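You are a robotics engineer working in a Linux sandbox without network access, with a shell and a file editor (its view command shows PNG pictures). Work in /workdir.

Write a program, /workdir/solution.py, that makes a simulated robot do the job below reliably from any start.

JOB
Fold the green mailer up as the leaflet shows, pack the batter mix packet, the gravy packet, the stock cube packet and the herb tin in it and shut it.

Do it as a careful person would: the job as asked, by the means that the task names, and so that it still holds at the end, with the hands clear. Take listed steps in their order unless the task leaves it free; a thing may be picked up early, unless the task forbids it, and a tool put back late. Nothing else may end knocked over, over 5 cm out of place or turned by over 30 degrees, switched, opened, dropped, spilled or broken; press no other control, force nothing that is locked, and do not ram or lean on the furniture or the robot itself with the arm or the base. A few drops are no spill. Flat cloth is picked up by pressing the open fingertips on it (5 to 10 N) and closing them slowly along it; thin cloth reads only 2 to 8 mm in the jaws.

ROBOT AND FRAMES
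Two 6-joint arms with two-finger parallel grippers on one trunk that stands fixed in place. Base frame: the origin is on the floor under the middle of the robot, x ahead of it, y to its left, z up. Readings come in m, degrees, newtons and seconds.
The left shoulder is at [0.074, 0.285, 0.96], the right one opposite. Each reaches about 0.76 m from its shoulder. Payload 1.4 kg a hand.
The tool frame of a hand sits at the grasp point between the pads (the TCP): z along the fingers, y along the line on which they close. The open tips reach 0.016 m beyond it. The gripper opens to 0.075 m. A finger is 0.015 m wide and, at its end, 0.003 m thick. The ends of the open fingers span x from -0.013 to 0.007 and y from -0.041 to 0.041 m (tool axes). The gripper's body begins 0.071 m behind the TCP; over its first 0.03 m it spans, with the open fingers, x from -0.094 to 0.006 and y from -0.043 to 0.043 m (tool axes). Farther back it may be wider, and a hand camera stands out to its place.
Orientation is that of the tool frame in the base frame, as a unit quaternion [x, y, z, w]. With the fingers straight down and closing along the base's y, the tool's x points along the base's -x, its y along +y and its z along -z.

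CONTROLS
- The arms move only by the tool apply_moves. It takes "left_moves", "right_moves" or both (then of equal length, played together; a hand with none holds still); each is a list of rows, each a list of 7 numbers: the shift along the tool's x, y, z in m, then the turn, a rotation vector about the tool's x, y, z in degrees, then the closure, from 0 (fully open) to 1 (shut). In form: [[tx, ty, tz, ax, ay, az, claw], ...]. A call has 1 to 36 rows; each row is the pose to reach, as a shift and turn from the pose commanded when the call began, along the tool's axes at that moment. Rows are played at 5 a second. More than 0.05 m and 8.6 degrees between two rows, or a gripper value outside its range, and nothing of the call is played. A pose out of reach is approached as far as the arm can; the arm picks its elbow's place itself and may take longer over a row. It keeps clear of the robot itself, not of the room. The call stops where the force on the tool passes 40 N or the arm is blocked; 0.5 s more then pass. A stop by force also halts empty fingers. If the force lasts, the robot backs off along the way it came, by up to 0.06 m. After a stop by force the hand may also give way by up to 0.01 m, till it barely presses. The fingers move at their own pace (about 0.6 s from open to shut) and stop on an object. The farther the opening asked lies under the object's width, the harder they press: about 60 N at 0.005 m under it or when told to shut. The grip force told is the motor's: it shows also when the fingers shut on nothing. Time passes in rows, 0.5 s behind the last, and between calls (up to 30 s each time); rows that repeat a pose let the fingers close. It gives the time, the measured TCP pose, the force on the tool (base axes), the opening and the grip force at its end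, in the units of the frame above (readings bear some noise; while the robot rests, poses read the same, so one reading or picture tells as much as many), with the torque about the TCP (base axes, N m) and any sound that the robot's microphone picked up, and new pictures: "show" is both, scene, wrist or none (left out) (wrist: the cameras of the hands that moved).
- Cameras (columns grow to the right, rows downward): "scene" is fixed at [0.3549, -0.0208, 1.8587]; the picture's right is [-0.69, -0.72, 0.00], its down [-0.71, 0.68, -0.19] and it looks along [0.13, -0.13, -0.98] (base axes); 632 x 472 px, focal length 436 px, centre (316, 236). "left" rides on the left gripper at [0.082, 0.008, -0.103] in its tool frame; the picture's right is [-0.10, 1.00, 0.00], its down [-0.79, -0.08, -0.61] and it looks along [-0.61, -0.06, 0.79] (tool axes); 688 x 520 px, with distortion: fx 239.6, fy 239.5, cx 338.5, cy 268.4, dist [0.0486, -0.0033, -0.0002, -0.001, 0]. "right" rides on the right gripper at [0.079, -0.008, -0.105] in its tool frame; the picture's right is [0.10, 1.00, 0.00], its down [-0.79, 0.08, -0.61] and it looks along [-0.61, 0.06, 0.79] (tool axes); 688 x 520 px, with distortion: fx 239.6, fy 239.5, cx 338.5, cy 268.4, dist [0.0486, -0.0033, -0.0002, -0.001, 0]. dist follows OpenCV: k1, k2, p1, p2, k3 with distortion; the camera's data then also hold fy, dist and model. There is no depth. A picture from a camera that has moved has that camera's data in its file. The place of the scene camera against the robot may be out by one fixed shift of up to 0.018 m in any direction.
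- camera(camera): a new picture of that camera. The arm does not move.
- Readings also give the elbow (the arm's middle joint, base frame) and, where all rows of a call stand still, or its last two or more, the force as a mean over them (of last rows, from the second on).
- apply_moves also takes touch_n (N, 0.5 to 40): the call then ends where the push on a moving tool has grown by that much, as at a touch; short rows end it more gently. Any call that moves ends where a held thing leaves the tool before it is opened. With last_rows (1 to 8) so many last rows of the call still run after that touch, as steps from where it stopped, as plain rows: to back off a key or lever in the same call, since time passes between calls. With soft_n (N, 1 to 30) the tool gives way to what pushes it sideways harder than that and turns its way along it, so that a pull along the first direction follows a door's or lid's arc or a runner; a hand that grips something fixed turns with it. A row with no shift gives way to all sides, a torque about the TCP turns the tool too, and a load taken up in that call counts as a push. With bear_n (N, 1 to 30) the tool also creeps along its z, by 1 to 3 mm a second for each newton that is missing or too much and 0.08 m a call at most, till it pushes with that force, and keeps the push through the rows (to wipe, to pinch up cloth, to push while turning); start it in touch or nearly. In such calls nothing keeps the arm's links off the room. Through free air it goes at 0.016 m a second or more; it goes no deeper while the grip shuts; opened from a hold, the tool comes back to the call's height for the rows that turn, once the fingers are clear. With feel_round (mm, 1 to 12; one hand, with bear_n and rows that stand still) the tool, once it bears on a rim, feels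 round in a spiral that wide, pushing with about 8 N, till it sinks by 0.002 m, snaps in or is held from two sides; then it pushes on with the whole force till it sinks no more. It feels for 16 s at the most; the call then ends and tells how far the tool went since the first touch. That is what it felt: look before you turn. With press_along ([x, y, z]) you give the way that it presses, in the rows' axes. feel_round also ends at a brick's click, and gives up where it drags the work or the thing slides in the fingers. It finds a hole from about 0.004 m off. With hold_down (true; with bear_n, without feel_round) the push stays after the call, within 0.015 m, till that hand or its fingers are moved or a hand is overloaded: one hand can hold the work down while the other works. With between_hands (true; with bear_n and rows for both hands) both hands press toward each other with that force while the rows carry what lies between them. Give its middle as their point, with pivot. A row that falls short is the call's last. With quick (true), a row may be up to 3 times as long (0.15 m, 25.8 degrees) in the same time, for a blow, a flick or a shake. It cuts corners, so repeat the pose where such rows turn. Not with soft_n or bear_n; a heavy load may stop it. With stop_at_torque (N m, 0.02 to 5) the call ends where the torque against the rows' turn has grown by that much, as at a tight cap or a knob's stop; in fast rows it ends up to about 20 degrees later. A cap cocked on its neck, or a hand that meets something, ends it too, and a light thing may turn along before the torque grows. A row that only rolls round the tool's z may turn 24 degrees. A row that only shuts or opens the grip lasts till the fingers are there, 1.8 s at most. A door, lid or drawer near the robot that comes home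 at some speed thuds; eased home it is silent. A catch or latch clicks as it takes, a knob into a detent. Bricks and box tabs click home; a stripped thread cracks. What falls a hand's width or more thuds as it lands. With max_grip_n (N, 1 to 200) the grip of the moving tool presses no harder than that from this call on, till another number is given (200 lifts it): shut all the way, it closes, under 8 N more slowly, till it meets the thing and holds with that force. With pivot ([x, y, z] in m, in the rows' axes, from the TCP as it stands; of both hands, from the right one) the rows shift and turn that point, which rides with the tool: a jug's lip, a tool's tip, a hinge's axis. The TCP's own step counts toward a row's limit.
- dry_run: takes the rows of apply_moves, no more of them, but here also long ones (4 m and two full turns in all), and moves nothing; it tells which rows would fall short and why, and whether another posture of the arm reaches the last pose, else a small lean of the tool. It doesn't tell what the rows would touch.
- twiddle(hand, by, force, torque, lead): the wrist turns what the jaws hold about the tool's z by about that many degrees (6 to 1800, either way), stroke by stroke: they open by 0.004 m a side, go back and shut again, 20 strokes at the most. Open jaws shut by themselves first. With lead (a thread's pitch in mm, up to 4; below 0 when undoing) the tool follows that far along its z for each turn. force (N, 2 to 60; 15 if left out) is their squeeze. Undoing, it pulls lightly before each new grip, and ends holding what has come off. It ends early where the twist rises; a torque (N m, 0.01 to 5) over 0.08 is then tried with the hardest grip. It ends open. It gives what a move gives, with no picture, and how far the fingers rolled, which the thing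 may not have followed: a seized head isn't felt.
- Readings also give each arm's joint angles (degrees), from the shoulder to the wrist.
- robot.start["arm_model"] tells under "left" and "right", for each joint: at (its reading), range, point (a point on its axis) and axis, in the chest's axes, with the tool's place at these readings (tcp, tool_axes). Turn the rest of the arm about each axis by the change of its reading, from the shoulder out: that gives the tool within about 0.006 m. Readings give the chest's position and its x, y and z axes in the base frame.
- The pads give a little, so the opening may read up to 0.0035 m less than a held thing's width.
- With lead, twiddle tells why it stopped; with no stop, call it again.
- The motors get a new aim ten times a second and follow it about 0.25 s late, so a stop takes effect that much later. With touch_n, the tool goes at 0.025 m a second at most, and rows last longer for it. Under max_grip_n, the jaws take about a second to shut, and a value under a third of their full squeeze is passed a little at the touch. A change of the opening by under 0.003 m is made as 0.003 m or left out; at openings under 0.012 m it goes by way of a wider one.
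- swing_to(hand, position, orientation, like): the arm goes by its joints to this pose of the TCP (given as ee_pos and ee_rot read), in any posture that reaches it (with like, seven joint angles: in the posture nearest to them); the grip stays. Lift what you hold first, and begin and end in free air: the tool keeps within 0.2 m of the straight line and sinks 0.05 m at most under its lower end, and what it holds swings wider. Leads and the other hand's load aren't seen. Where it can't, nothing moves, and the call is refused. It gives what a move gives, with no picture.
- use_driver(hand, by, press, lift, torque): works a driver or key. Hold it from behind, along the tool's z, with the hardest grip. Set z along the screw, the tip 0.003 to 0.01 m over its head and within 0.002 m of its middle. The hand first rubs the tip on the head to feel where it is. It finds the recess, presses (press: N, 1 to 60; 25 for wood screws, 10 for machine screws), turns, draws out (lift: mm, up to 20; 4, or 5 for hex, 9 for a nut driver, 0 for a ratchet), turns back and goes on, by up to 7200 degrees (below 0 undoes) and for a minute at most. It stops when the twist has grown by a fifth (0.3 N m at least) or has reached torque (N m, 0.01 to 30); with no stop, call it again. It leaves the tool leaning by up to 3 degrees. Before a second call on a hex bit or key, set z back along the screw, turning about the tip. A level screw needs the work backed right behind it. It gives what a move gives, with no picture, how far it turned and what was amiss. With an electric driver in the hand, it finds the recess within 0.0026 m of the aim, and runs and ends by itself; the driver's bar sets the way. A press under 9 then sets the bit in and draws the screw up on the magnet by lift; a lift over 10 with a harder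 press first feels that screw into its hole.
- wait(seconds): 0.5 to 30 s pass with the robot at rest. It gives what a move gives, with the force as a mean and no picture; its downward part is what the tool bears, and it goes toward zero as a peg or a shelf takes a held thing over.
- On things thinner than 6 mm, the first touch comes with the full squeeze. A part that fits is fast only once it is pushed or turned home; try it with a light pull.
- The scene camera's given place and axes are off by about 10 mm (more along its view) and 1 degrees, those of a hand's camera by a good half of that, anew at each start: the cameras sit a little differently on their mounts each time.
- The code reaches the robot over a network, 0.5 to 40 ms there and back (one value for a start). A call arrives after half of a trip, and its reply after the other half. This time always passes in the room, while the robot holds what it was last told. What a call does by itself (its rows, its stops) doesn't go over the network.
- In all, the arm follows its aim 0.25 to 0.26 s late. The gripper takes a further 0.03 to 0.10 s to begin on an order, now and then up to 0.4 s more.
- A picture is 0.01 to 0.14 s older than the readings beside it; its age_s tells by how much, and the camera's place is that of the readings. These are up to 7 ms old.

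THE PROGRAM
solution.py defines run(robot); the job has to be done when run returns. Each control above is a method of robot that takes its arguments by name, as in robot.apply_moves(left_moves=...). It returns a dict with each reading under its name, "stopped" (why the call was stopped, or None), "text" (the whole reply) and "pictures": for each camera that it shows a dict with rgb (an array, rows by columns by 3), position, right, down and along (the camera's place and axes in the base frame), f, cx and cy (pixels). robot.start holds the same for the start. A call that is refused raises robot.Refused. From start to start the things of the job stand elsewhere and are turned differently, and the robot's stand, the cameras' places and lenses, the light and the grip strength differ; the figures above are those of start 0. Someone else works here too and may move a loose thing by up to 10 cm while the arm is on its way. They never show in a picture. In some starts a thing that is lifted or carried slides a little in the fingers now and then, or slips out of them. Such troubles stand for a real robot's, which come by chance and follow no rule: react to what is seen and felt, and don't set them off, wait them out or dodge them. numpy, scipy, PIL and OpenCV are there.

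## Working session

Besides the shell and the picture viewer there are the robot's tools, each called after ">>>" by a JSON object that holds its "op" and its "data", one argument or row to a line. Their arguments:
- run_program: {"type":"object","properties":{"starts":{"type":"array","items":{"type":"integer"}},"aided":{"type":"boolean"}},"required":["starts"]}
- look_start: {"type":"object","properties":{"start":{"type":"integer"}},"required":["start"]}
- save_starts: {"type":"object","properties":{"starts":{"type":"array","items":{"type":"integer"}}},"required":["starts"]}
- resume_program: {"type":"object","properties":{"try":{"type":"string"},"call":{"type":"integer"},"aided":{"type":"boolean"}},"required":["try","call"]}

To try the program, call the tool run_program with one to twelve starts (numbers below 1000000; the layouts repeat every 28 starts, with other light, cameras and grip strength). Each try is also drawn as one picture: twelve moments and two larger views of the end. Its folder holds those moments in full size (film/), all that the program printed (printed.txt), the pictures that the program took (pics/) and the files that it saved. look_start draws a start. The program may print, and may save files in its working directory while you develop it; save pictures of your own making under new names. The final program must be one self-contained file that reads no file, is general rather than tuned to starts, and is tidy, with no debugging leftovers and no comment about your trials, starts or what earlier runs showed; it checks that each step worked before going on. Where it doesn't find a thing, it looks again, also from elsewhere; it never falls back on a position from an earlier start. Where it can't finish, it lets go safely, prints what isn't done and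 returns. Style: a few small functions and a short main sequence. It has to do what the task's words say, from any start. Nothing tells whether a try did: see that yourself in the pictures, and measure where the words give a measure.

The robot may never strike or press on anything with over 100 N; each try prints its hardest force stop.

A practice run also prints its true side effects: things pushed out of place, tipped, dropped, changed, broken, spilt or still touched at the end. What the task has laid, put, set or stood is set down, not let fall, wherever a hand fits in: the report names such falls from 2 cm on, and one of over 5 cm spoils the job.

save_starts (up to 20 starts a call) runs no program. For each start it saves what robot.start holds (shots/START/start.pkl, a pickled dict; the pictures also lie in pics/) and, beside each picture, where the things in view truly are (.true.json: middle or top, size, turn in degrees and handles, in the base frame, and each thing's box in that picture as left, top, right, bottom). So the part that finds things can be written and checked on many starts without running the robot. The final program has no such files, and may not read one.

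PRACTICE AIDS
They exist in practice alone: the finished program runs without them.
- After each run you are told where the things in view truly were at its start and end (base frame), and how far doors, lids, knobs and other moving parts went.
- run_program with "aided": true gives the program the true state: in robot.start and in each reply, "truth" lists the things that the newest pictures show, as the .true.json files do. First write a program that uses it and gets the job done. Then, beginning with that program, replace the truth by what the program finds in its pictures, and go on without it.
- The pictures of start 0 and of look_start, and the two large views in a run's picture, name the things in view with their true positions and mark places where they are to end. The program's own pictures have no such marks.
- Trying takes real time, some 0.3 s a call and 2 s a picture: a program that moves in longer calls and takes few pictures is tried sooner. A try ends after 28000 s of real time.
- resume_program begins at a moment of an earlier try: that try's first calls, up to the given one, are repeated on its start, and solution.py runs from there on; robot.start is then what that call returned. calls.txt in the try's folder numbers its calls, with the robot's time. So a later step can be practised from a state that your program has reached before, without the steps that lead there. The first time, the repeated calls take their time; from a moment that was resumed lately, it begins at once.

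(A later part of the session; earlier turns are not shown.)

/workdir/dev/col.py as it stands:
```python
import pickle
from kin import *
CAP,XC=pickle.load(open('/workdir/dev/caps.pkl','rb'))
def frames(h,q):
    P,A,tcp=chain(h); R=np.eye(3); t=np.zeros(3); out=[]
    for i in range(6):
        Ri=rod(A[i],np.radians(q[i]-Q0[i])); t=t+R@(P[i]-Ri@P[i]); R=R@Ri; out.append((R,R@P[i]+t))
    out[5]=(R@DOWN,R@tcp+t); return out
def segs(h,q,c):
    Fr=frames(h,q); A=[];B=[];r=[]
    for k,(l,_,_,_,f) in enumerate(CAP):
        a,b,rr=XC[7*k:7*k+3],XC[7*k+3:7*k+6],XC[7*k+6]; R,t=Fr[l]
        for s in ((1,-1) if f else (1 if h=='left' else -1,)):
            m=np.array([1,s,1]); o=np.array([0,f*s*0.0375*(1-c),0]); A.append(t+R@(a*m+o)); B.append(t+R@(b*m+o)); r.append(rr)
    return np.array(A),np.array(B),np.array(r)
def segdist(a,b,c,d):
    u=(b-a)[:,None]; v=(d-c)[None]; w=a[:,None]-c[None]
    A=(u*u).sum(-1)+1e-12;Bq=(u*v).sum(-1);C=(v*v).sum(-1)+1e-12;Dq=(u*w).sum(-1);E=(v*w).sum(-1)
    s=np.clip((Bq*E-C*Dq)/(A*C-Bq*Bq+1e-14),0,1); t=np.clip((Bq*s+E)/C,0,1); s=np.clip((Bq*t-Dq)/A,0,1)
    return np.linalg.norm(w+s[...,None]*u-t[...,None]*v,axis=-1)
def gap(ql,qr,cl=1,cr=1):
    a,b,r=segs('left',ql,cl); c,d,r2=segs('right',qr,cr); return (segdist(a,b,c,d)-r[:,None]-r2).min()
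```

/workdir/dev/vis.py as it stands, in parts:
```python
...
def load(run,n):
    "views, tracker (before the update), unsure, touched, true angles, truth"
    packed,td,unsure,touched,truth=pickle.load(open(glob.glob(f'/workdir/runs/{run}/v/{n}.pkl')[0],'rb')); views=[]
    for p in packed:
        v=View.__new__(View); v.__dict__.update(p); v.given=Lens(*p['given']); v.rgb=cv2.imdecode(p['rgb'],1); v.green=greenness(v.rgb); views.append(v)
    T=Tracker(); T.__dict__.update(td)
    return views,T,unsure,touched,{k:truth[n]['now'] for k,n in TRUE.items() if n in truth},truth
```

```bash
cd /workdir; cat src/e_fold.py src/g_main.py
```

```text
# ---------------------------------------------------------------- finding and placing the mailer

SQUARE_ON = -90.0
BEST_SPOT = vec(385, 180, TABLE)
SURVEY = (
    {'left': ((340, 370, 130), (-90, -90, 15)), 'right': ((350, -60, 130), (90, 90, 15))},
    {'left': ((330, 300, 150), (0, 0, 20)), 'right': ((330, -10, 140), (20, 60, 30))},
    {'left': ((390, 280, 120), (80, -90, 40)), 'right': ((390, 20, 120), (-40, 80, 42))},
)


def until(rig, done, action, *arguments):
    """Do something, with more effort each time, till new pictures show that it is done.

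    A hand that the action leaves pressing goes on holding the mailer.
    """
    for effort in range(4):
        if done():
            return
        try:
            action(rig, *arguments, effort)
        except Stopped as stop:
            print(f'Stopped in {action.__name__}: {stop}')
            let_go(rig)
        look_it_over(rig)
    if not done():
        raise Unfinished(action.__name__.replace('_', ' ') + " didn't work")


def look_it_over(rig):
    for arm in rig.arms.values():
        if not arm.is_pressing():
            arm.stand_back()
    rig.look()


def let_go(rig):
    for arm in rig.arms.values():
        if arm.is_pressing() or arm.crowding([arm.aim()]) > 200:
            arm.withdraw(gap=min(arm.opening() + 27, FULL_GAP) if arm.opening() > 1 else None)


def survey(rig):
    """Find the mailer, and look at it from several sides to learn the arms' errors."""
    rig.tracker.assume('place', [*BEST_SPOT[:2], SQUARE_ON], vec(20, 20, 5))
    rig.tracker.locate(View('scene', rig.reply['pictures']['scene'], rig.reply), 180)
    views = []
    for poses in SURVEY:
        for hand, (place, leaning) in poses.items():
            rig.arms[hand].travel(rig.local(Aim(vec(*place), lean(*leaning), 0)))
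        views += rig.look()
    rig.spot = free_spot(rig.tracker, views)


def free_spot(tracker, views):
    """A place for the flat mailer in good reach of both arms and clear of what isn't bare table."""
    grid = np.array([(x, y, TABLE) for x in range(310, 740, 8) for y in range(-110, 420, 8)])
    votes = np.zeros(len(grid))
    for view in views:
        lens = tracker.lens(view)[0]
        seen = view.shows(lens, tracker.balls(view), grid) & (tracker.shape().distance(grid) > 10)
        columns, rows = np.int32(view.pixels(lens, grid[seen])).T
        warmth = np.log(view.rgb[rows, columns] + 10.0) @ vec(1, 0, -1)
        if seen.any():
            votes[seen] += np.where(warmth < np.percentile(warmth, 65) - 0.22, 1, -1)
    taken = grid[votes > 0]
    spots = [BEST_SPOT + vec(x, y, 0) for x in range(-18, 1, 6) for y in range(0, 81, 8)]
    return min(spots, key=lambda spot: np.sum(Shape({}, spot, SQUARE_ON).distance(taken) < 28)
               + np.linalg.norm(spot - BEST_SPOT) / 6)


def on_spot(rig):
    origin, yaw = rig.tracker.frame()
    return np.linalg.norm(origin - rig.spot) < 16 and cos(yaw - SQUARE_ON) > cos(5)


def toward_spot(rig, share):
    """The shift and turn that take the mailer a share of the way to its spot."""
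    yaw = rig.tracker.frame()[1]
    return share * rig.from_base(rig.spot), rz(share * atan(sin(SQUARE_ON - yaw), cos(SQUARE_ON - yaw)))


def reaching(arm, place):
    """Shut fingers at a place: upright near the shoulder, and leaning out farther from it."""
    away = arm.rig.axes().T @ (arm.rig.to_base(place) - vec(60, -300 * arm.side, 0))
    bearing = atan(away[1], away[0])
    return Aim(place, lean(bearing, bearing, np.interp(np.hypot(*away[:2]), [420, 620], [0, 42])), 0)


def touch_down(rig, aims):
    """Lower the fingertips onto the table. Gives the heights at which the arms feel it."""
    rig.move({arm: [shifted(aim, 14 * UP)] for arm, aim in aims.items()})
    rig.move({arm: [aim, Aim(force=-1.5 * UP)] for arm, aim in aims.items()}, step=5, track=2, most=1)
    return {arm: arm.felt_place()[2] for arm in aims}


def slide_blank(rig, effort):
    """Catch the flat blank between two fingertips in opposite notches, and slide it to its spot."""
    def at(arm, diagonal, clear, height, share=0):
        shift, rot = toward_spot(rig, share)
        return reaching(arm, shift + arm.side * rot @ vec(166 + clear, diagonal * (64 + clear), 0) + height * UP)

    arms, whole_way = rig.arms.values(), np.linspace(0, 1, 7)
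    diagonal = min((-1, 1), key=lambda d: sum(arm.crowding([at(arm, d, 15, 40, share) for share in whole_way], False)
                                              for arm in arms))
    for arm in arms:
        arm.travel(at(arm, diagonal, 20, 80))
    rig.look()
    table = touch_down(rig, {arm: at(arm, diagonal, 20, 0) for arm in arms})
    rig.move({arm: [at(arm, diagonal, -effort, table[arm])._replace(force=-0.7 * UP)] for arm in arms}, step=5, hold=0)
    rig.move({arm: [at(arm, diagonal, -effort, table[arm], share) for share in whole_way] for arm in arms},
             step=8, track=3, most=2)
    rig.move({arm: [at(arm, diagonal, 12, 4, 1)._replace(force=NO_FORCE)] for arm in arms}, step=8)
    rig.move({arm: [at(arm, diagonal, 15, 60, 1)] for arm in arms}, hold=0)
    rig.tracker.assume('place', [*rig.spot[:2], SQUARE_ON], vec(10, 10, 3))


def carry_to_spot(rig, effort):
    arm = rig.left
    grip_front(arm, 40, 3)
    held = arm.aim()
    path = [Aim(shift + rot @ held.place + 2 * UP, rot @ held.rot, force=NO_FORCE)
            for shift, rot in (toward_spot(rig, share) for share in (0, 0.5, 1))]
    arm.move(*path, step=10, turn_step=3, track=2, most=7 + effort, hold=3)
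    rig.tracker.assume('place', [*rig.spot[:2], SQUARE_ON], vec(10, 10, 3))
    arm.withdraw(gap=30)


# ---------------------------------------------------------------- holding the mailer

def press_on(arm, aim, force):
    """Set the fingertips down on the card and keep pressing."""
    arm.lead_with()
    arm.approach(shifted(aim, 40 * (UP - aim.rot[:, 2])))
    arm.move(Aim(aim.place + 10 * UP), step=15, track=3)
    arm.move(aim, Aim(force=-3 * UP), step=4, track=2, most=1.5)
    arm.move(Aim(force=-force * UP), force_step=4, hold=2, keep=True)


def grip_front(arm, x, force):
    """Take the front wall by its top, hold it upright and press it down."""
    def at(angle):
        outward = 90 + 90 * arm.side
        return Aim(arm.rig.shape({'front': angle}).point('front', arm.side * x, -106.5),
                   rx(90 - angle) @ lean(outward, outward, 31))

    arm.lead_with()
    arm.approach(shifted(at(arm.rig.angle('front')), 75 * UP)._replace(gap=38))
    arm.move(at(arm.rig.angle('front')), step=15, track=3)
    arm.grip(0, 50)
    arm.move(at(89)._replace(force=-force * UP), force_step=3)


def hold_floor(rig, place, rot):
    if not rig.right.is_pressing():
        press_on(rig.right, Aim(vec(*place, CARD), rot, 0), 19)


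def tip_up(arm, pivot, angle):
    """Lift the gripped front wall, so that the mailer tips about a line across it. Gives the aim that sets it down."""
    held, line = arm.aim(), vec(0, pivot, 0)
    arm.move(Aim(force=NO_FORCE), Aim(line + rx(-angle) @ (held.place - line), rx(-angle) @ held.rot),
             step=12, force_step=5, track=4, hold=2)
    return held


# ---------------------------------------------------------------- the front and back walls

def expect_wall(rig, wall):
    """Folding a wall far over bends its ears back."""
    rig.expect(wall, 89)
    for hand in SIDE:
        rig.expect(f'{hand} {wall} ear', -28)


def hold_floor_for_front(rig):
    hold_floor(rig, (40, 30), lean(100, 170, 40))


def lift_front_edge(rig, effort):
    """Press on the flat wall's edge and draw it up by friction, while the other hand holds against that.

    The finger leaves the table slowly, so that it has slid against the edge before it rises.
    """
    def lifting(angle):
        force = vec(0, np.interp(angle, [45, 66], [1, 0.7]), np.interp(angle, [0, 22, 66], [0.1, 0.27, -0.27]))
        return Aim(edge + 61.5 * vec(0, 1 - cos(angle), sin(angle)), force=(12 + 1.5 * effort) * force)

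    def with_counter(aims):
        return {arm: aims, rig.right: [Aim(force=holding - vec(0, 0.6 * aim.force[1], 0)) for aim in aims]}

    hold_floor_for_front(rig)
    arm, holding = rig.left, rig.right.aim().force
    arm.lead_with(-FULL_GAP / 2)
    arm.approach(Aim(vec(-30, -140, 70), lean(0, 90, 8), FULL_GAP))
    edge = vec(-30, -128, touch_down(rig, {arm: Aim(vec(-30, -140, 0))})[arm])
    rig.expect('front', 25)
    rig.move(with_counter([Aim(edge, force=vec(0, 3, -1.5))]), step=4, hold=0)
    rig.move(with_counter([lifting(0), lifting(8)]), step=0.7, force_step=1, hold=0)
    rig.move(with_counter([*map(lifting, np.linspace(14, 55, 7))]), step=5, force_step=3, hold=5)
    rig.move(with_counter([Aim(lifting(55).place - vec(0, 15, 20), force=NO_FORCE),
                           Aim(edge + vec(0, -18, 35), force=NO_FORCE)]), step=10, force_step=5, hold=0)
    arm.move(Aim(edge + vec(0, -10, 80)), hold=0)


def raise_front(rig, effort):
    """Get a finger under the lifted edge and push the wall far past upright, as it springs back."""
    def at(angle, clear=0.0):
        rot = lean(0, 45, np.interp(angle, [45, 135], [6, 25]))
        if angle > 85:
            return Aim(vec(-30, -66.5 - 54 * cos(angle - 2), 1.5 + 54 * sin(angle - 2)), rot, FULL_GAP, NO_FORCE)
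        edge = vec(-30, -67.5 - clear - 65 * cos(angle), 1.5 + 65 * sin(angle))
        return Aim(edge + 12 * rot[:, 2], rot, FULL_GAP, NO_FORCE)

    def pushing(angle):
        way = angle + np.interp(angle, [15, 70], [45, 0])
        return at(angle)._replace(force=np.interp(angle, [30, 60, 100, 150], [8, 4, 3, 6]) * vec(0, sin(way), cos(way)))

    until(rig, lambda: rig.angle('front') > 16, lift_front_edge)
    arm = rig.left
    hold_floor_for_front(rig)
    arm.lead_with(-FULL_GAP / 2)
    arm.approach(shifted(at(rig.angle('front'), 10), 55 * UP))
    start = min(rig.angle('front'), 85)
    arm.move(at(start, 10), step=12, track=3)
    arm.move(at(start)._replace(force=vec(0, 6, 0)), step=5)
    expect_wall(rig, 'front')
    arm.move(*map(pushing, np.linspace(start + 5, 151 + 2 * effort, 16)), step=10, track=2, most=5, hold=3)
    rig.wait(3)
    arm.move(*map(at, (130, 100, 85, 70)), Aim(at(70, 5).place + 50 * UP), step=15, force_step=4, hold=0)
    rig.right.withdraw()


def pinch_up_wing(rig, effort):
    """Stand one finger behind the flat left wing's crease, and prise its edge up with the other."""
    def tipped(angle):
        return turn([0, angle, 0]) @ lean(90, 90, 20)

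    arm, press, squeeze = rig.left, 16 + 3 * effort, 11 + 2 * effort
    arm.lead_with(FULL_GAP / 2)
    arm.approach(Aim(vec(-161, 208, 60), tipped(-2), FULL_GAP))
    touch_down(rig, {arm: Aim(vec(-161, 208, 0))})
    arm.lead_with(-20)
    arm.move(Aim(force=-press * UP), force_step=4)
    arm.grip(0, squeeze)
    arm.lead_with(-arm.opening() / 2)
    arm.move(Aim(force=vec(0.35 * squeeze, 0, -press)), Aim(rot=tipped(48)), turn_step=2.5)
    rig.expect('left wing', 20)
    arm.grip(FULL_GAP, rows=3)
    start = arm.aim().place
    arm.move(Aim(force=NO_FORCE), Aim(start + vec(-10, 0, 30), tipped(22)), Aim(start + 70 * UP, tipped(0)),
             force_step=5, hold=0)


def hold_floor_for_back(rig):
    hold_floor(rig, (85, -25), lean(200, 178, 28))


def lift_lid(rig, effort):
    """Slip a finger under the lifted wing and swing the lid up once, so that it stays off the table."""
    def at(angle):
        bearing = np.interp(angle, [10, 50], [40, 15])
        return Aim(vec(-105, 66.5 + 145 * cos(angle), 3 + 145 * sin(angle)), lean(90 + bearing, bearing, 64))

    until(rig, lambda: rig.angle('left wing') > 14, pinch_up_wing)
    arm, rot = rig.left, at(0).rot
    hold_floor_for_back(rig)
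    arm.lead_with(-np.sign(rot[2, 1]) * FULL_GAP / 2)
    arm.approach(Aim(vec(-165, 170, 70), rot, FULL_GAP))
    arm.move(Aim(vec(-165, 170, 22)))
    arm.move(Aim(vec(-160, 175, 4)), step=5, track=2, most=2)
    arm.move(Aim(vec(-108, 212, 4)), step=8, track=3, most=2)
    rig.expect('back', 25)
    arm.move(*map(at, range(6, 67 + 6 * effort, 6)), step=16, track=3)
    rig.wait(3)
    arm.move(at(50), at(35), at(20), Aim(at(20).place + vec(-80, -20, 0)), hold=0)


def raise_back(rig, effort):
    """Reach under the lid and push it over toward the front wall, then press the back wall itself down."""
    def at(angle, x=-78, lever=120):
        bearing = np.interp(angle, [20, 60, 120], [25, 10, 0])
        return Aim(vec(x, 66.5 + lever * cos(angle), 3 + lever * sin(angle)),
                   lean(90 + bearing, bearing, np.interp(angle, [90, 130, 145], [58, 48, 28])), 0, NO_FORCE)

    def swing(start, end, **options):
        arm.move(*map(at, np.linspace(start, end, 9)[1:]), **options)

    until(rig, lambda: rig.angle('back') > 16, lift_lid)
    arm, start = rig.left, max(rig.angle('back') - 18, 6)
    hold_floor_for_back(rig)
    arm.approach(shifted(at(start, -180), 35 * UP))
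    arm.move(at(start, -175), at(start), step=18, track=3)
    rig.expect('back', 60)
    swing(start, 103, step=18, track=3, hold=12)
    swing(103, 45)
    rig.right.withdraw()
    hold_floor(rig, (160, -25), lean(100, 180, 34))
    swing(45, 134, step=18, track=3)
    expect_wall(rig, 'back')
    arm.move(at(136, -55, 85), at(138, -35, 54), at(151 + 2 * effort, -35, 54)._replace(force=vec(0, -4, -10)),
             step=8, turn_step=6, track=2, most=5, hold=3)
    rig.wait(3)
    arm.move(at(130, -45, 60), at(100, -60, 80), at(75, -78, 100), Aim(at(72, -190).place + 20 * UP, lean(115, 25, 50)),
             force_step=4, hold=0)
    rig.right.withdraw()


# ---------------------------------------------------------------- ears and wings

FLAPS = {   # where a finger pushes each flap, and how the tool leans at first and at last
    'left front ear': ((-149, -90.5), lean(170, 0, 10), lean(170, 0, 10)),
    'right front ear': ((149, -90.5), lean(180, 180, 30), lean(180, 180, 30)),
    'left back ear': ((-149, 88), lean(110, 15, 42), lean(160, 90, 40)),
    'right back ear': ((149, 88), lean(90, 180, 42), lean(48, 115, 39)),
    'left wing': ((-136, 195), lean(110, 15, 38), lean(140, 80, 42)),
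    'right wing': ((136, 195), lean(90, 180, 42), lean(55, 115, 42)),
}


def fold_flap(arm, name, effort):
    """Push a flap round its crease, far enough to spring back to a right angle."""
    rig, (spot, first_lean, last_lean) = arm.rig, FLAPS[name]

    def at(angle, clear=5):
        giving = {'lid': np.interp(angle, [0, 25, 90, 155], [0, 6, 0, -18])} if 'wing' in name else {}
        shape = rig.shape({name: angle, **giving})
        place, crease = shape.point(name, *spot, -clear), shape.hinges[CREASES.index(name)][1]
        return Aim(place + crease * max(24 - place[2], 0) / crease[2],
                   blend(first_lean, last_lean, np.clip((angle - 25) / 115, 0, 1)), 0)

    start, top = rig.angle(name) - 18, (158 if 'wing' in name else 151) + 3 * effort
    arm.approach(shifted(at(start, 20), -70 * first_lean[:, 2]))
    arm.move(at(start, 20), step=20, hold=0)
    rig.expect(name, 90)
    arm.move(*map(at, np.linspace(start + 10, top, 12)), step=13, turn_step=8, track=2, hold=2)
    rig.wait(3)
    arm.move(*map(at, range(133, 84, -16)), step=20, turn_step=8, hold=0)
    arm.move(shifted(arm.aim(), 25 * UP - 55 * arm.aim().rot[:, 2]), hold=0)


def fold_flaps(rig, arm, names, effort):
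    grip_front(arm.other, 80 if arm.side > 0 else 74, 9)
    for name in names:
        if rig.angle(name) < 78:
            fold_flap(arm, name, effort)
    arm.other.withdraw(gap=30)


def fold_on_both_sides(rig, *flaps):
    for arm in (rig.right, rig.left):
        names = [f'{arm.hand} {flap}' for flap in flaps]
        until(rig, lambda: on_spot(rig), carry_to_spot)
        until(rig, lambda: min(map(rig.angle, names)) >= 78, fold_flaps, arm, names)


# ---------------------------------------------------------------- the side walls

WALL_LEAN = 24


def straighten_back(rig, effort):
    """Push the sagging back wall upright by the lid's wing, so that its ears lie down on the floor."""
    def at(angle, clear):
        return Aim(rig.shape({'back': angle}).point('right wing', 130, 178, -clear), rot, 0)

    arm, rot, start = rig.right, lean(90, 170, 42), rig.angle('back')
    arm.approach(shifted(at(start, 22), vec(60, -10, 30)))
    arm.move(at(start, 22), step=15, hold=0)
    rig.expect('back', 87)
    arm.move(at(95 + 3 * effort, 6), step=10, track=2, hold=3)
    arm.move(at(85, 12), shifted(at(85, 12), vec(70, 0, 20)), hold=0)


def hold_for_side(arm):
    if not arm.other.is_pressing():
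        grip_front(arm.other, 45, 14)


SIDE_ROLLING = (   # the angles of the outer wall, top and inner wall; the jaws' tilt and gap; the force
    (30, 10, 8, 42, 0, 2), (45, 12, 9, 33, 0, 2), (60, 14, 9, 27, 15, 2.5), (75, 15, 10, 24, 30, 2.5),
    (90, 18, 10, 25, 42, 4), (90, 35, 10, 24, 54, 5), (90, 52, 10, 24, 59, 4), (90, 70, 10, 20, 64, 4),
    (90, 86, 10, 18, 66, 4), (90, 100, 10, 15, 66, 4), (90, 100, 25, 12, 63, 3), (90, 96, 42, 8, 58, 3),
    (90, 92, 60, 4, 46, 3))
SIDE_ROLLING_AGAIN = ((70, 65, 55, 33, 68, 2), (90, 85, 55, 16, 62, 3), (90, 100, 58, 8, 55, 3), (90, 92, 62, 4, 46, 3))


def pushing_side(arm, outer, top, inner, tilt, gap=0, force=0):
    """The jaws across a side wall, one finger pushing on its inner wall, the hand leaning clear of the lid."""
    shape, panel = Shape(side_folded(arm.hand, outer, top, inner)), arm.hand + ' inner'
    rot = rx(np.interp(outer, [30, 75], [0, WALL_LEAN])) @ lean(90, 90 + 90 * arm.side, tilt)
    place = shape.point(panel, arm.side * 222, np.interp(outer, [30, 75], [-35, -12]), -2)
    return Aim(place - arm.side * gap / 2 * rot[:, 1], rot, gap, force * shape.inward(panel))


def expect_side(arm, *angles):
    for crease, angle in side_folded(arm.hand, *angles).items():
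        arm.rig.tracker.assume(crease, angle, 4)
    arm.rig.unsure.append(arm.hand + ' outer')


def crease_side(rig, arm, effort):
    """Tip the mailer to get a finger under its flat side, and raise that part of the way."""
    under = pushing_side(arm, 4.5, 0, 0, 50)
    hold_for_side(arm)
    arm.approach(shifted(under, arm.mirrored(45, 0, 55)))
    arm.move(shifted(under, arm.mirrored(40, 0, 2)), step=15, track=3)
    held = tip_up(arm.other, 66.5, 19 + 2 * effort)
    arm.move(shifted(under, arm.mirrored(-4 * effort, 0, 0)), step=10, track=3, most=2)
    expect_side(arm, 38, 1, 1)
    rig.move({arm: [pushing_side(arm, 10, 4, 3, 50, 0, 2)], arm.other: [held]}, step=8, force_step=3)
    arm.move(*(pushing_side(arm, *row) for row in SIDE_ROLLING[:4]), step=10, turn_step=8, track=3, hold=4)
    arm.move(pushing_side(arm, 45, 0, 0, 35), Aim(arm.mirrored(250, -30, 85)), Aim(arm.mirrored(250, -30, 130)),
             step=20, turn_step=8, force_step=4, hold=0)


def roll_side(rig, arm):
    """Push the side up by its inner wall, and bend that over the ears between the open jaws."""
    outer, top, inner = map(rig.angle, side_folded(arm.hand, 0, 0, 0))
    if top + inner < 40:
        rows, away = [(np.clip(outer - 14, 4.5, 28), 0, 0, 44), *SIDE_ROLLING], arm.mirrored(40, 0, 5)
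    else:
        rows, away = [(outer - 5, top, inner, 45, FULL_GAP), *SIDE_ROLLING_AGAIN], arm.mirrored(30, 0, 30)
    path = [pushing_side(arm, *row) for row in rows]
    arm.approach(shifted(path[0], away + arm.mirrored(15, 0, 50)))
    arm.move(shifted(path[0], away), grip=15, hold=0)
    expect_side(arm, 50, 55, 50)
    arm.move(*path, step=10, turn_step=8, track=2, hold=0)


def astride_wall(arm, height, tilt, gap):
    return Aim(arm.mirrored(103, -10, height), rx(WALL_LEAN) @ lean(90, 90 + 90 * arm.side, tilt), gap, NO_FORCE)


def squeeze_side(arm):
    """Squeeze the doubled wall, rocking the jaws to ease its tabs over the floor. Tells whether it stays closed."""
    arm.move(astride_wall(arm, 28, -4, 32), step=4)
    for squeeze in (25, 25, 35, 45) if arm.felt_place()[2] < 48 else ():
        arm.grip(0, squeeze, rows=4)
        arm.move(astride_wall(arm, 30, 11, 0), astride_wall(arm, 30, -8, 0), turn_step=2.5, hold=2)
        arm.grip(arm.opening() + 7, rows=3)
        arm.move(astride_wall(arm, 36, -1, arm.gap), step=10, track=2)
        arm.grip(0, 8)
        if arm.opening() < 11.5:
            return arm.opening() > 6.5
    return False


def press_side_home(rig, arm):
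    top = Aim(arm.mirrored(102, -5, 70), lean(180, 90 + 90 * arm.side, 20), 38)
    press_on(arm, top, 16)
    arm.withdraw()


def flatten_left_wing(rig, effort):
    """Bend the wing that lifted the lid back out of the side wall's way."""
    arm, rot = rig.left, lean(160, 75, 40)
    hold_for_side(arm)
    arm.approach(Aim(vec(-150, 0, 165), rot, 0))
    rig.expect('left wing', 0)
    arm.move(Aim(vec(-138, 30, 148)), Aim(vec(-138, 100 + 5 * effort, 148)), step=12, track=3)
    rig.wait(2)
    arm.move(Aim(vec(-140, 40, 150)), Aim(vec(-170, 0, 165)), hold=0)


def fold_side(rig, arm, effort):
    rig.listening_to = arm.hand
    if rig.angle(arm.hand + ' outer') > 82:
        return press_side_home(rig, arm)
    if arm is rig.left:
        until(rig, lambda: rig.angle('left wing') < 7, flatten_left_wing)
    until(rig, lambda: rig.shape().point(arm.hand + ' inner', arm.side * 243, 0)[2] > 45, crease_side, arm)
    hold_for_side(arm)
    if arm is rig.right:
        until(rig, lambda: rig.angle('back') > 82, straighten_back)
    roll_side(rig, arm)
    if squeeze_side(arm):
        expect_side(arm, 90, 81, 98)
        if rig.clicks[arm.hand] < 2:
            arm.move(astride_wall(arm, 16, -5, 0), astride_wall(arm, 30, -1, 0), step=2)
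        arm.withdraw(gap=38)
    else:
        arm.withdraw(FULL_GAP, arm.mirrored(50, 0, 75))


def side_is_home(rig, hand):
    return rig.angle(hand + ' outer') > 82 and rig.clicks[hand] >= 2


def fold_side_walls(rig):
    for arm in (rig.right, rig.left):
        until(rig, lambda: on_spot(rig), carry_to_spot)
        until(rig, lambda: side_is_home(rig, arm.hand), fold_side, arm)
        let_go(rig)
        look_it_over(rig)


# ---------------------------------------------------------------- the tuck flap and the lid

OVER_LID = lean(180, 0, 15)


def hold_right_wall(rig):
    press_on(rig.right, Aim(vec(105, 25, 68), lean(90, 175, 35), 0), 18)


def crease_tuck(rig, effort):
    """Take the tuck flap by its faces and twist it forward."""
    def at(angle, gap=0, press=4):
        lid = np.interp(angle, [40, 80], [0, -6])
        shape = Shape({'back': 90, 'lid': lid, 'tuck': angle - lid})
        return Aim(shape.point('tuck', 10, 274.7), rx(angle) @ OVER_LID, gap, -press * UP)

    arm = rig.left
    hold_right_wall(rig)
    astride = at(8, 52, 0)
    arm.approach(shifted(astride, vec(-140, 0, 45)))
    arm.move(Aim(astride.place + vec(-70, 0, 15)), astride, step=16, track=3)
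    arm.grip(0, 40)
    rig.expect('tuck', 46)
    arm.move(*map(at, np.linspace(18, 80 + 3 * effort, 6)), step=12, turn_step=6, track=3, hold=3)
    rig.wait(2)
    arm.move(at(55, 0, 0), turn_step=8, force_step=4)
    arm.withdraw(30, -65 * arm.aim().rot[:, 2])
    rig.right.withdraw()


def swing_lid_shut(rig, effort):
    """Fold the tuck flap under with one finger, carry the lid down with both in the jaws, and press it home."""
    def folding(angle, force=0.0, clear=3):
        shape = Shape({'back': 90, 'lid': np.interp(angle, [50, 85, 140], [upright, 3, 0]), 'tuck': angle})
        place = shape.point('tuck', 25, np.interp(angle, [50, 90], [292, 298.7]), -clear) + rx(5) @ vec(0, 32, 0)
        return Aim(place, rx(5) @ OVER_LID, 64, force * (shape.inward('tuck') - UP / 3))

    def carrying(angle, tilt, gap, force, inward=0):
        shape = Shape({'back': 90.5, 'lid': angle})
        return Aim(shape.point('lid', 25, 224.7, -2) - rx(tilt) @ vec(0, gap / 2, 0), rx(tilt) @ OVER_LID, gap,
                   force * shape.inward('lid') - inward * rx(angle) @ UP)

    until(rig, lambda: rig.angle('tuck') > 35, crease_tuck)
    arm, start, upright = rig.left, rig.angle('tuck'), rig.angle('back') + rig.angle('lid') - 90
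    hold_right_wall(rig)
    arm.approach(shifted(folding(start, 0, 22), 15 * UP))
    arm.move(folding(start, 0, 22), folding(start), step=10, track=3)
    rig.expect('lid', 90)
    rig.expect('tuck', 90)
    arm.move(*(folding(angle, np.interp(angle, [55, 90], [0, 5])) for angle in np.linspace(start + 20, 140, 6)),
             step=8, track=2)
    arm.move(carrying(2, 4, 38, 2, 5), step=4, hold=0, grip=40)
    arm.move(*(carrying(angle, max(4, angle - 28), 38, 3.5, 3) for angle in np.linspace(10, 62, 7)), step=12, hold=0)
    arm.move(carrying(74, 40, 38, 4, 2), carrying(78, 20, 40, 4), carrying(81, 0, 44, 4), carrying(83, -8, 60, 4),
             step=4, hold=0)
    arm.move(carrying(88, -4, 75, 6), carrying(90, 0, 75, 12), step=5, force_step=3, hold=3)
    arm.withdraw()
    rig.right.withdraw()


def shut_lid(rig):
    until(rig, lambda: rig.angle('back') + rig.angle('lid') > 170, swing_lid_shut)


# ---------------------------------------------------------------- the job

STEPS = (
    ('find the mailer', survey),
    ('lay it within reach', lambda rig: until(rig, lambda: on_spot(rig), slide_blank)),
    ('fold the front wall', lambda rig: until(rig, lambda: rig.angle('front') > 84, raise_front)),
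    ('fold the back wall', lambda rig: until(rig, lambda: rig.angle('back') > 82, raise_back)),
    ('fold the ears in', lambda rig: fold_on_both_sides(rig, 'front ear', 'back ear')),
    ('fold the side walls', fold_side_walls),
    ("fold the lid's wings", lambda rig: fold_on_both_sides(rig, 'wing')),
    ('fold the tuck flap and shut the lid', shut_lid),
)


def run(robot):
    rig = Rig(robot)
    for number, (_, step) in enumerate(STEPS):
        try:
            step(rig)
        except (Unfinished, Stopped, robot.Refused) as trouble:
            print(f'Gave up ({trouble}). Not done:', '; '.join(name for name, _ in STEPS[number:]))
            let_go(rig)
            return
    print('The mailer is folded, packed and shut.')
```

```bash
cd /workdir; cat dev/mk.sh; ls dev; cat dev/st.py dev/vis.py dev/ed.py; cat dev/devtail.py 2>/dev/null | head -200; ls shots | head -50; ls shots/0 shots/0/pics
```

```text
# usage: bash dev/mk.sh ["python lines"]  -> development solution.py
cd /workdir; cat src/[a-z]_*.py > dev/core.py; cat dev/core.py dev/wrap.py > solution.py; echo "$1" >> solution.py
__pycache__
best.pkl
boxm.py
build.sh
cam.py
capfit.py
caps.pkl
col.py
core.py
dry.pkl
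ed.py
errfit.py
fit0.py
jl.py
kin.py
layouts.pkl
lib.py
mk.sh
mock.py
mock2.py
mont.py
ops.py
plan.py
poses.pkl
refine.py
relook.py
sh2.sh
sh3.sh
show.sh
snaps.py
st.py
sum.sh
vis.py
wrap.py
"""load a checkpoint offline: from st import *; rig=at('101_start9',427)"""
import sys,os,pickle,importlib.util,numpy as np
sp=importlib.util.spec_from_file_location('sol','/workdir/solution.py'); S=importlib.util.module_from_spec(sp); sp.loader.exec_module(S)
np.set_printoptions(precision=1,suppress=True,linewidth=150)
def at(run,n):
    p=f'/workdir/runs/{run}/st/{n}.pkl'
    class R: start=pickle.load(open(p,'rb'))[0]['reply']
    rig=S.Rig(R); S._load(rig,p); return rig
import sys,pickle,json,time,glob,os; sys.path.insert(0,'/workdir/dev')
from core import *
from PIL import Image
np.set_printoptions(precision=2,suppress=True,linewidth=220)
TRUE={'front':'front wall','back':'back wall','lid':'lid','tuck':'tuck flap'}
for h in SIDE: TRUE.update({f'{h} front ear':f'{h} front ear',f'{h} back ear':f'{h} back ear',f'{h} wing':f'{h} lid wing',f'{h} outer':f'{h} outer wall',f'{h} top':f'{h} wall top',f'{h} inner':f'{h} inner wall'})
AB={'front':'F','back':'B','lid':'Lid','tuck':'Tk'}
for h in SIDE: AB.update({f'{h} {n}':h[0].upper()+a for n,a in(('front ear','Fe'),('back ear','Be'),('wing','W'),('outer','O'),('top','T'),('inner','I'))})
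def overlay(T,v):
    im=np.ascontiguousarray(v.rgb.copy()); lens=T.lens(v)[0]; E=v.edges(lens,T.shape(),T.balls(v)); st,S=v.edge_strength(lens,E,2)
    for u,o,s in zip(v.pixels(lens,E.points),E.open,S.max(axis=1,initial=0)):
        cv2.circle(im,(int(u[0]*16),int(u[1]*16)),18,((255,255,0) if o else (0,255,255)) if s>.035 else (255,0,255),-1,cv2.LINE_AA,4)
    return im if v.camera=='scene' else im[::-1,::-1]
def sheet(ims,name,cols=2,sc=1):
    ims=[cv2.resize(np.ascontiguousarray(i),None,fx=sc,fy=sc,interpolation=cv2.INTER_AREA) for i in ims]
    h,w=max(i.shape[0] for i in ims),max(i.shape[1] for i in ims); W=np.zeros((h*((len(ims)+cols-1)//cols),w*cols,3),np.uint8)
    for k,i in enumerate(ims): W[h*(k//cols):h*(k//cols)+i.shape[0],w*(k%cols):w*(k%cols)+i.shape[1]]=i
    Image.fromarray(W).save(f'/workdir/view/{name}.png')
def tip_in_box(T,h,q):
    P=posture(h,q+T.joint_errors(h,q)); o,yaw=T.frame(); return rz(-yaw)@(P.tcp+P.rot@FINGERTIP-o)
def load(run,n):
    "views, tracker (before the update), unsure, touched, true angles, truth"
    packed,td,unsure,touched,truth=pickle.load(open(glob.glob(f'/workdir/runs/{run}/v/{n}.pkl')[0],'rb')); views=[]
    for p in packed:
        v=View.__new__(View); v.__dict__.update(p); v.given=Lens(*p['given']); v.rgb=cv2.imdecode(p['rgb'],1); v.green=greenness(v.rgb); views.append(v)
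    T=Tracker(); T.__dict__.update(td)
    return views,T,unsure,touched,{k:truth[n]['now'] for k,n in TRUE.items() if n in truth},truth
"""tiny edit helper: from ed import *; R('e_fold','old','new')"""
import glob
def path(k): return glob.glob(f'/workdir/src/{k}*.py')[0] if '/' not in k else k
def R(k,*pairs):
    p=path(k); s=open(p).read()
    for a,b in zip(pairs[::2],pairs[1::2]):
        if s.count(a)!=1: print('!! count',s.count(a),repr(a[:70]))
        s=s.replace(a,b)
    open(p,'w').write(s)
def D(k,start,end,new):
    "replace from start up to (not including) end"
    p=path(k); s=open(p).read(); a=s.index(start); b=s.index(end,a+1) if end else len(s); open(p,'w').write(s[:a]+new+s[b:])
0
1
10
11
12
13
14
15
16
17
18
19
2
20
21
22
23
24
25
26
27
3
4
5
6
7
8
9
shots/0:
pics
start.pkl

shots/0/pics:
000_left.json
000_left.png
000_left.true.json
000_right.json
000_right.png
000_right.true.json
000_scene.json
000_scene.png
000_scene.true.json
```

```bash
cd /workdir; cat dev/wrap.py; cat dev/sum.sh; cat dev/mock2.py; python3 -c "
import json; print(json.dumps(json.load(open('shots/0/pics/000_scene.true.json')))[:2500])"; nproc; free -g; df -h /workdir | tail -1
```

```text
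"""appended to the core for development runs: logging, saved views, checkpoints"""
import sys,os,pickle,traceback,time
sys.path.insert(0,'/workdir/dev')
from col import gap as _armgap
_TRUE={'front':'front wall','back':'back wall','lid':'lid','tuck':'tuck flap'}; _AB={'front':'F','back':'B','lid':'Lid','tuck':'Tk'}
for _h in SIDE:
    for _n,_a,_t in(('front ear','Fe','front ear'),('back ear','Be','back ear'),('wing','W','lid wing'),('outer','O','outer wall'),('top','T','wall top'),('inner','I','inner wall')):
        _TRUE[f'{_h} {_n}']=f'{_h} {_t}'; _AB[f'{_h} {_n}']=_h[0].upper()+_a
class _D: n=0; truth={}; shown={}; now={}; m=None; dep=0; t0=time.time(); where={}
def _log(*a):
    with open('log.txt','a') as f: print(*a,file=f)
def _f(v): return ' '.join(str(int(round(x))) for x in v)
def _tag():
    fr=sys._getframe(2); names=[]
    while fr:
        n=fr.f_code.co_name
        if not n.startswith(('_','<')) and n not in('move','until','run','grip'): names.append(n)
        if n=='run': break
        fr=fr.f_back
    return '<'.join(names[:2] if names and names[0] in('withdraw','press_on','travel','approach') else names[:1])
class _Robot:
    def __init__(s,r): s.r=r; s.start=r.start; s.Refused=r.Refused; s.see(r.start)
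    def see(s,r):
        _D.now={t['name'].replace('green mailer ',''):t for t in r.get('truth',[])}; _D.truth.update(_D.now)
    def __getattr__(s,k):
        def call(**kw):
            r=getattr(s.r,k)(**kw); _D.n+=1; s.see(r)
            for a,b in r.items():
                if 'out of reach' in a or 'leant' in a or a=='heard' or (a=='stopped' and b): _log(f'   !#{_D.n}',a[:40],str(b)[:110])
            if 'left_ee_pos' in r:
                g=_armgap(read_joints(r,'left'),read_joints(r,'right'),1-r['left_finger_gap']/.075,1-r['right_finger_gap']/.075)
                if g<.008: _log(f'   !#{_D.n} GAP',round(g*1000))
            return r
        return call
def _changes():
    t=''; m=_D.now.get('green mailer')
    if m:
        v=vec(m['centre'][0]*1000,m['centre'][1]*1000,m['yaw'])
        if _D.m is None: _D.m=v
        d=v-_D.m
        if abs(d).max()>1.9 or m['tilt']>2: t+=f" M+({_f(rz(-v[2])@vec(d[0],d[1],0)+d[2]*UP)} t{m['tilt']})"; _D.m=v
    for k,n in _TRUE.items():
        if n in _D.now and abs(_D.now[n]['now']-_D.shown.get(k,0))>1.9: _D.shown[k]=_D.now[n]['now']; t+=f" {_AB[k]}={_D.shown[k]:.0f}"
    for n,x in _D.now.items():
        if 'packet' in n or 'tin' in n or 'tray' in n:
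            v=vec(*(1000*vec(*x['centre'])-TABLE*UP),x.get('yaw',0),x.get('tilt',0))
            if abs(v-_D.where.setdefault(n,v)).max()>3: _D.where[n]=v; t+=f' {n[:5]}({_f(v)})'
    return t
def _state(arm):
    a,b=arm.aim(),arm.aim_at(arm.reading())
    return f"{arm.hand[0]}({_f(b.place)}) e({_f(b.place-a.place)}) F({_f(vec(*arm.rig.reply[arm.hand+'_contact_force'])@arm.rig.axes())}) g{arm.opening():.0f}"
_move,_grip,_update,_until,_near,_play=Rig.move,Arm.grip,Tracker.update,until,nearest_joints,Rig.play
def _m(s,paths,**k):
    _D.miss=0; _D.tag=_tag()
    try: _move(s,paths,**k)
    finally:
        c=_changes()
        if c or _D.miss or not _D.tag.startswith(('travel','withdraw')) or any(np.linalg.norm(a.felt_place()-a.aim().place)>14 for a in paths):
            _log(f'#{_D.n} {_D.tag}',' '.join(_state(a) for a in paths)+c,f'IK!{_D.miss:.0f}' if _D.miss else '')
def _p(s,orders,grip=None):
    _play(s,orders,grip)
    if any(v in getattr(_D,'tag','') for v in VERBOSE): _log(f'     #{_D.n}',' '.join(_state(a) for a in orders[0])+_changes())
def _g(s,*a,**k):
    _D.tag=''; _grip(s,*a,**k)
    if not _tag().startswith('withdraw'): _log(f'#{_D.n} grip',_state(s)+_changes())
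def _nj(hand,place,rot,point,errors):
    q=_near(hand,place,rot,point,errors); e=np.linalg.norm(turn_between(posture(hand,q+errors(q)).rot,rot))
    if e>1: _D.miss=max(getattr(_D,'miss',0),e)
    return q
def _u(T,views,unsure,touched):
    os.makedirs('v',exist_ok=True); t0=time.process_time()
    pack=lambda v:{**{k:(tuple(x) if k=='given' else x) for k,x in v.__dict__.items() if k not in('green','rgb')},'rgb':cv2.imencode('.png',v.rgb)[1]}
    pickle.dump(([pack(v) for v in views],{k:x for k,x in T.__dict__.items()},list(unsure),touched,_D.truth),open(f'v/{_D.n}.pkl','wb'))
    res=[]; st=Tracker.settle
    def spy(*a): res.append(st(*a)); return res[-1]
    tip=lambda v:(lambda P:rz(-T.frame()[1])@(P.tcp+P.rot@FINGERTIP-T.frame()[0]))(posture(v.camera,v.joints[v.camera]+T.joint_errors(v.camera,v.joints[v.camera])))
    a=tip(views[-1]) if views[-1].camera!='scene' else 0
    Tracker.settle=spy
    try: ok=_update(T,views,unsure,touched)
    finally: Tracker.settle=st
    t=f"#{_D.n} LOOK {''.join(v.camera[0] for v in views)} {' '.join(f'{x:.2f}' for x in res)}"
    if len(views)==1 and views[0].camera!='scene': t+=f' d({_f(tip(views[0])-a)})'
    else: t+=f" at({_f(T['place'])})"
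    m=_D.truth.get('green mailer')
    if m: t+=f" err({_f(T['place']-vec(m['centre'][0]*1000,m['centre'][1]*1000,m['yaw']))})"
    for k,n in _TRUE.items():
        tr=_D.truth.get(n,{}).get('now')
        if k in unsure or (tr is not None and abs(T[k][0]-tr)>7 and len(views)>1 and _AB[k][1:] not in('T','I')): t+=f" {_AB[k]}~{T[k][0]:.0f}"+(f"/{tr:.0f}" if tr is not None else '')
    _log(t+_changes()); return ok
def _save(rig,name):
    os.makedirs('st',exist_ok=True)
    arms={h:{k:(tuple(x) if k=='told' else x) for k,x in a.__dict__.items() if k!='rig'} for h,a in rig.arms.items()}
    own={k:x for k,x in rig.__dict__.items() if k not in('robot','arms','left','right','tracker')}; own['reply']={k:x for k,x in rig.reply.items() if k!='pictures'}
    pickle.dump((own,arms,rig.tracker.__dict__,_D.step,_D.n,_D.truth),open(f'st/{_D.n}.pkl','wb'))
    _log(f'== #{_D.n} {name} t={rig.reply["clock"]:.0f} real={time.time()-_D.t0:.0f}')
class _Halt(BaseException): pass
def until(rig,done,action,*args):
    def _act(*a):
        name=' '.join([action.__name__]+[x if isinstance(x,str) else x.hand for x in args if isinstance(x,(str,Arm))]+[str(a[-1])])
        _save(rig,name)
        if STOP and re.search(STOP,name): raise _Halt
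        action(*a)
    _act.__name__=action.__name__; _until(rig,done,_act,*args)
Rig.move,Arm.grip,Tracker.update,nearest_joints,Rig.play=_m,_g,_u,_nj,_p
def _load(rig,path):
    own,arms,T,first,_D.n,_D.truth=pickle.load(open(path,'rb')); rig.__dict__.update(own); rig.tracker.__dict__.update(T)
    for h,a in arms.items(): rig.arms[h].__dict__.update(a); rig.arms[h].told=Aim(*a['told'])
    _D.shown={k:_D.truth[n]['now'] for k,n in _TRUE.items() if n in _D.truth}; return first
def run(robot):
    rig=Rig(_Robot(robot)); first=_load(rig,RESUME) if RESUME else 0
    try:
        for _D.step in range(first,len(STEPS)):
            if _D.step in SKIP: continue
            if _D.step>first: _save(rig,'STEP '+STEPS[_D.step][0])
            STEPS[_D.step][1](rig)
        _save(rig,'END')
    except _Halt: pass
    except Exception as e: _log('EXC',repr(e),[(x.name,x.lineno) for x in traceback.extract_tb(e.__traceback__) if not x.name.startswith(('_','until'))][-4:])
    print(open('log.txt').read().strip().split('\n')[-1][:200])
RESUME=STOP=None; VERBOSE=(); SKIP=()
def mark(*names):
    "checkpoints before these functions"
    for n in names:
        def _w(*a,_f0=globals()[n],_n=n):
            _save(a[0] if isinstance(a[0],Rig) else a[0].rig,'before '+_n)
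            if STOP and re.search(STOP,'before '+_n): raise _Halt
            return _f0(*a)
        globals()[n]=_w
def snap(rig,name,cams=('scene','left','right')):
    "pictures for the developer alone"
    t={}
    for c in cams:
        im=rig.robot.camera(camera=c)['pictures'][c]['rgb']; t.update(_D.now); cv2.imwrite(f'snap_{name}_{c}.png',(im if c=='scene' else im[::-1,::-1])[...,::-1])
    _log('SNAP',name,' '.join(f"{_AB[k]}={t[n]['now']}" for k,n in _TRUE.items() if n in t))
def peek(rig,*names):
    "true angles for the developer alone"
    t={}
    for c in('scene','left','right'):
        if all(_TRUE[k] in t for k in names): break
        rig.robot.camera(camera=c); t.update(_D.now)
    _log('      PEEK',' '.join(f"{_AB[k]}={t[_TRUE[k]]['now']}" for k in names if _TRUE[k] in t))
# usage: sum.sh RUN [regex]  -> compact view of the logs
for d in /workdir/runs/$1_start*; do echo "--- $d"; grep -E "^==|^EXC|   !#|LOOK s|$2^PACK" $d/log.txt | sed -E 's/ real=[0-9]+//; s/out of reach, approached as f/OOR/' | cut -c1-170; done
"""offline kinematic check of the dev solution.py: python3 dev/mock2.py START"""
import sys,os,pickle,importlib.util,numpy as np
from scipy.spatial.transform import Rotation as Rot
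sp=importlib.util.spec_from_file_location('sol','/workdir/solution.py'); S=importlib.util.module_from_spec(sp); sp.loader.exec_module(S)
class Mock:
    class Refused(Exception): pass
    def __init__(s,st):
        s.start=pickle.load(open(f'/workdir/shots/{st}/start.pkl','rb'))
        if S.RESUME: s.start.update(pickle.load(open(S.RESUME,'rb'))[0]['reply']); s.start.pop('truth',0); s.start.pop('heard',0)
        s.P={h:S.read_pose(s.start,h) for h in S.SIDE}; s.c={h:0 for h in s.P}; s.t=0; s.n=0; s.pics=0
    def reply(s):
        r=dict(s.start); r['clock']=s.t; r['text']=''
        for h,(p,R) in s.P.items(): r[h+'_ee_pos']=list(p/1000); r[h+'_ee_rot']=list(Rot.from_matrix(R).as_quat()); r[h+'_finger_gap']=0.075*(1-s.c[h])
        return r
    def apply_moves(s,**kw):
        s.n+=1
        for h in s.P:
            rows=kw.get(h+'_moves')
            if rows is None: continue
            assert 1<=len(rows)<=36; p0,R0=s.P[h]; n=len(rows); worst=99
            for row in rows:
                p,R=p0+R0@np.array(row[:3])*1000,R0@S.turn(row[3:6])
                if np.linalg.norm(p-s.P[h][0])>50 or np.linalg.norm(S.turn_between(R,s.P[h][1]))>8.6: S._log('ROW TOO LONG',h)
                assert 0<=row[6]<=1; s.P[h]=(p,R); s.c[h]=row[6]
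                m,r=S.arm_balls(h,S.joints_for(h,p,R),75*(1-row[6])); worst=min(worst,(S.box_distance(m,*S.TRUNK)-r)[6:].min())
            if worst<5: S._log('   !TRUNK',h,round(worst))
        s.t+=0.5+0.2*n; return s.reply()
    def wait(s,seconds): s.n+=1; s.t+=seconds; return s.reply()
def look(rig):
    m.pics+=3; rig.touched,rig.unsure=False,[]; rig.clicks.update(left=2,right=2); return [S.View('scene',m.start['pictures']['scene'],m.start)]
def glance(rig,h): m.pics+=1
S.Rig.look,S.Rig.glance=look,glance
tr=S.Arm.move
def move(arm,*aims,**k):
    if k.get('step')==40:
        c=max(arm.crowding([a]) for a in aims)
        if c>500: S._log('   !CROWD',arm.hand,round(c),'ends',round(arm.crowding([arm.aim()])),round(arm.crowding(aims[-1:])),S._f(arm.aim().place),'->',S._f(aims[-1].place))
    tr(arm,*aims,**k)
S.Arm.move=move
os.makedirs('/tmp/mock',exist_ok=True); os.chdir('/tmp/mock')
if os.path.exists('log.txt'): os.remove('log.txt')
m=Mock(int(sys.argv[1])); S.run(m); print('mock done',m.n,'calls',m.pics,'pictures',round(m.t),'s')
{"time_s": 0.0, "things": [{"name": "green mailer", "centre": [0.436, 0.118, 0.741], "size": [0.216, 0.133, 0.003], "yaw": -87.0, "tilt": 0, "foot_top_z": [0.74, 0.743], "box": [198, 284, 292, 387]}, {"name": "batter mix packet", "centre": [0.554, -0.396, 0.755], "size": [0.085, 0.048, 0.022], "yaw": -133.0, "tilt": 0, "foot_top_z": [0.744, 0.766], "box": [347, 154, 380, 174]}, {"name": "green mailer inside", "top": [0.44, 0.118, 0.743], "size": [0.172, 0.106], "yaw": -87.0}, {"name": "gravy packet", "centre": [0.502, -0.343, 0.754], "size": [0.075, 0.042, 0.021], "yaw": -138.0, "tilt": 0, "foot_top_z": [0.744, 0.765], "box": [348, 181, 378, 201]}, {"name": "stock cube packet", "centre": [0.45, -0.29, 0.753], "size": [0.07, 0.034, 0.019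], "yaw": -134.0, "tilt": 0, "foot_top_z": [0.744, 0.763], "box": [348, 212, 376, 226]}, {"name": "herb tin", "centre": [0.399, -0.238, 0.754], "size": [0.058, 0.04, 0.02], "yaw": -139.0, "tilt": 0, "foot_top_z": [0.744, 0.764], "box": [349, 238, 374, 256]}, {"name": "green mailer right front ear", "centre": [0.345, -0.021, 0.741], "handles": [[0.35, -0.046, 0.741]], "moves": "turns", "axis": [-1.0, -0.05, 0.0], "pivot": [0.341, 0.008, 0.741], "now": -0.0, "shut_open": [90.0, 0.0]}, {"name": "green mailer front wall", "centre": [0.337, 0.113, 0.741], "moves": "turns", "axis": [-0.05, 1.0, 0.0], "pivot": [0.37, 0.115, 0.741], "now": 0.0, "shut_open": [90.0, 0.0], "box": [237, 329, 291, 405]}, {"name": "green mailer right outer wall", "centre": [0.443, -0.023, 0.741], "moves": "turns", "axis": [-1.0, -0.05, 0.0], "pivot": [0.441, 0.01, 0.741], "now": 0.0, "shut_open": [90.0, 0.0], "box": [261, 265, 317, 315]}, {"name": "green mailer right wall top", "centre": [0.445, -0.059, 0.741], "moves": "turns", "axis": [-1.0, -0.05, 0.0], "pivot": [0.444, -0.055, 0.741], "now": 0.0, "shut_open": [90.0, 0.0], "box": [280, 265, 317, 301]}, {"name": "green mailer right inner wall", "centre": [0.446, -0.094, 0.741], "handles": [[0.447, -0.118, 0.741]], "moves": "turns", "axis": [-1.0, -0.05, 0.0], "pivot": [0.445, -0.062, 0.741], "now": 0.0, "shut_open": [90.0, 0.0], "box": [281, 248, 334, 299]}, {"name": "green mailer left front ear", "centre": [0.332, 0.248, 0.741], "handles": [[0.335, 0.273, 0.741]], "moves": "turns", "axis": [1.0, 0.05, 0.0], "pivot": [0.331, 0.218, 0.741], "now": -0.0, "shut_open": [90.0, 0.0], "box": [221, 387, 255, 419]}, {"name": "green mailer right back ear", "centre": [0.54, -0.012, 0.741], "handles": [[0.537, -0.0
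2
               total        used        free      shared  buff/cache   available
Mem:               3           0           3           0           0           3
Swap:              0           0           0
/dev/vda        252G  4.4G   77G   6% /
```

```bash
cd /workdir; python3 - <<'E'
import json,cv2,numpy as np
ims=[]
for s in range(28):
    T=json.load(open(f'shots/{s}/pics/000_scene.true.json'))['things']
    b=np.array([t['box'] for t in T if ('packet' in t['name'] or 'tin' in t['name']) and 'box' in t])
    if len(b)<4: print(s,len(b))
    im=cv2.imread(f'shots/{s}/pics/000_scene.png'); im=cv2.copyMakeBorder(im,100,100,100,100,0)
    c=((b[:,:2].min(0)+b[:,2:].max(0))//2).astype(int)+100
    cr=cv2.resize(im[c[1]-80:c[1]+80,c[0]-80:c[0]+80],(240,240),interpolation=cv2.INTER_CUBIC); cv2.putText(cr,str(s),(4,16),0,.5,(255,255,255),2); ims.append(cr)
cv2.imwrite('view/trays.png',np.vstack([np.hstack(ims[k:k+7]) for k in range(0,28,7)]))
E
```

```text
17 3
18 3
```

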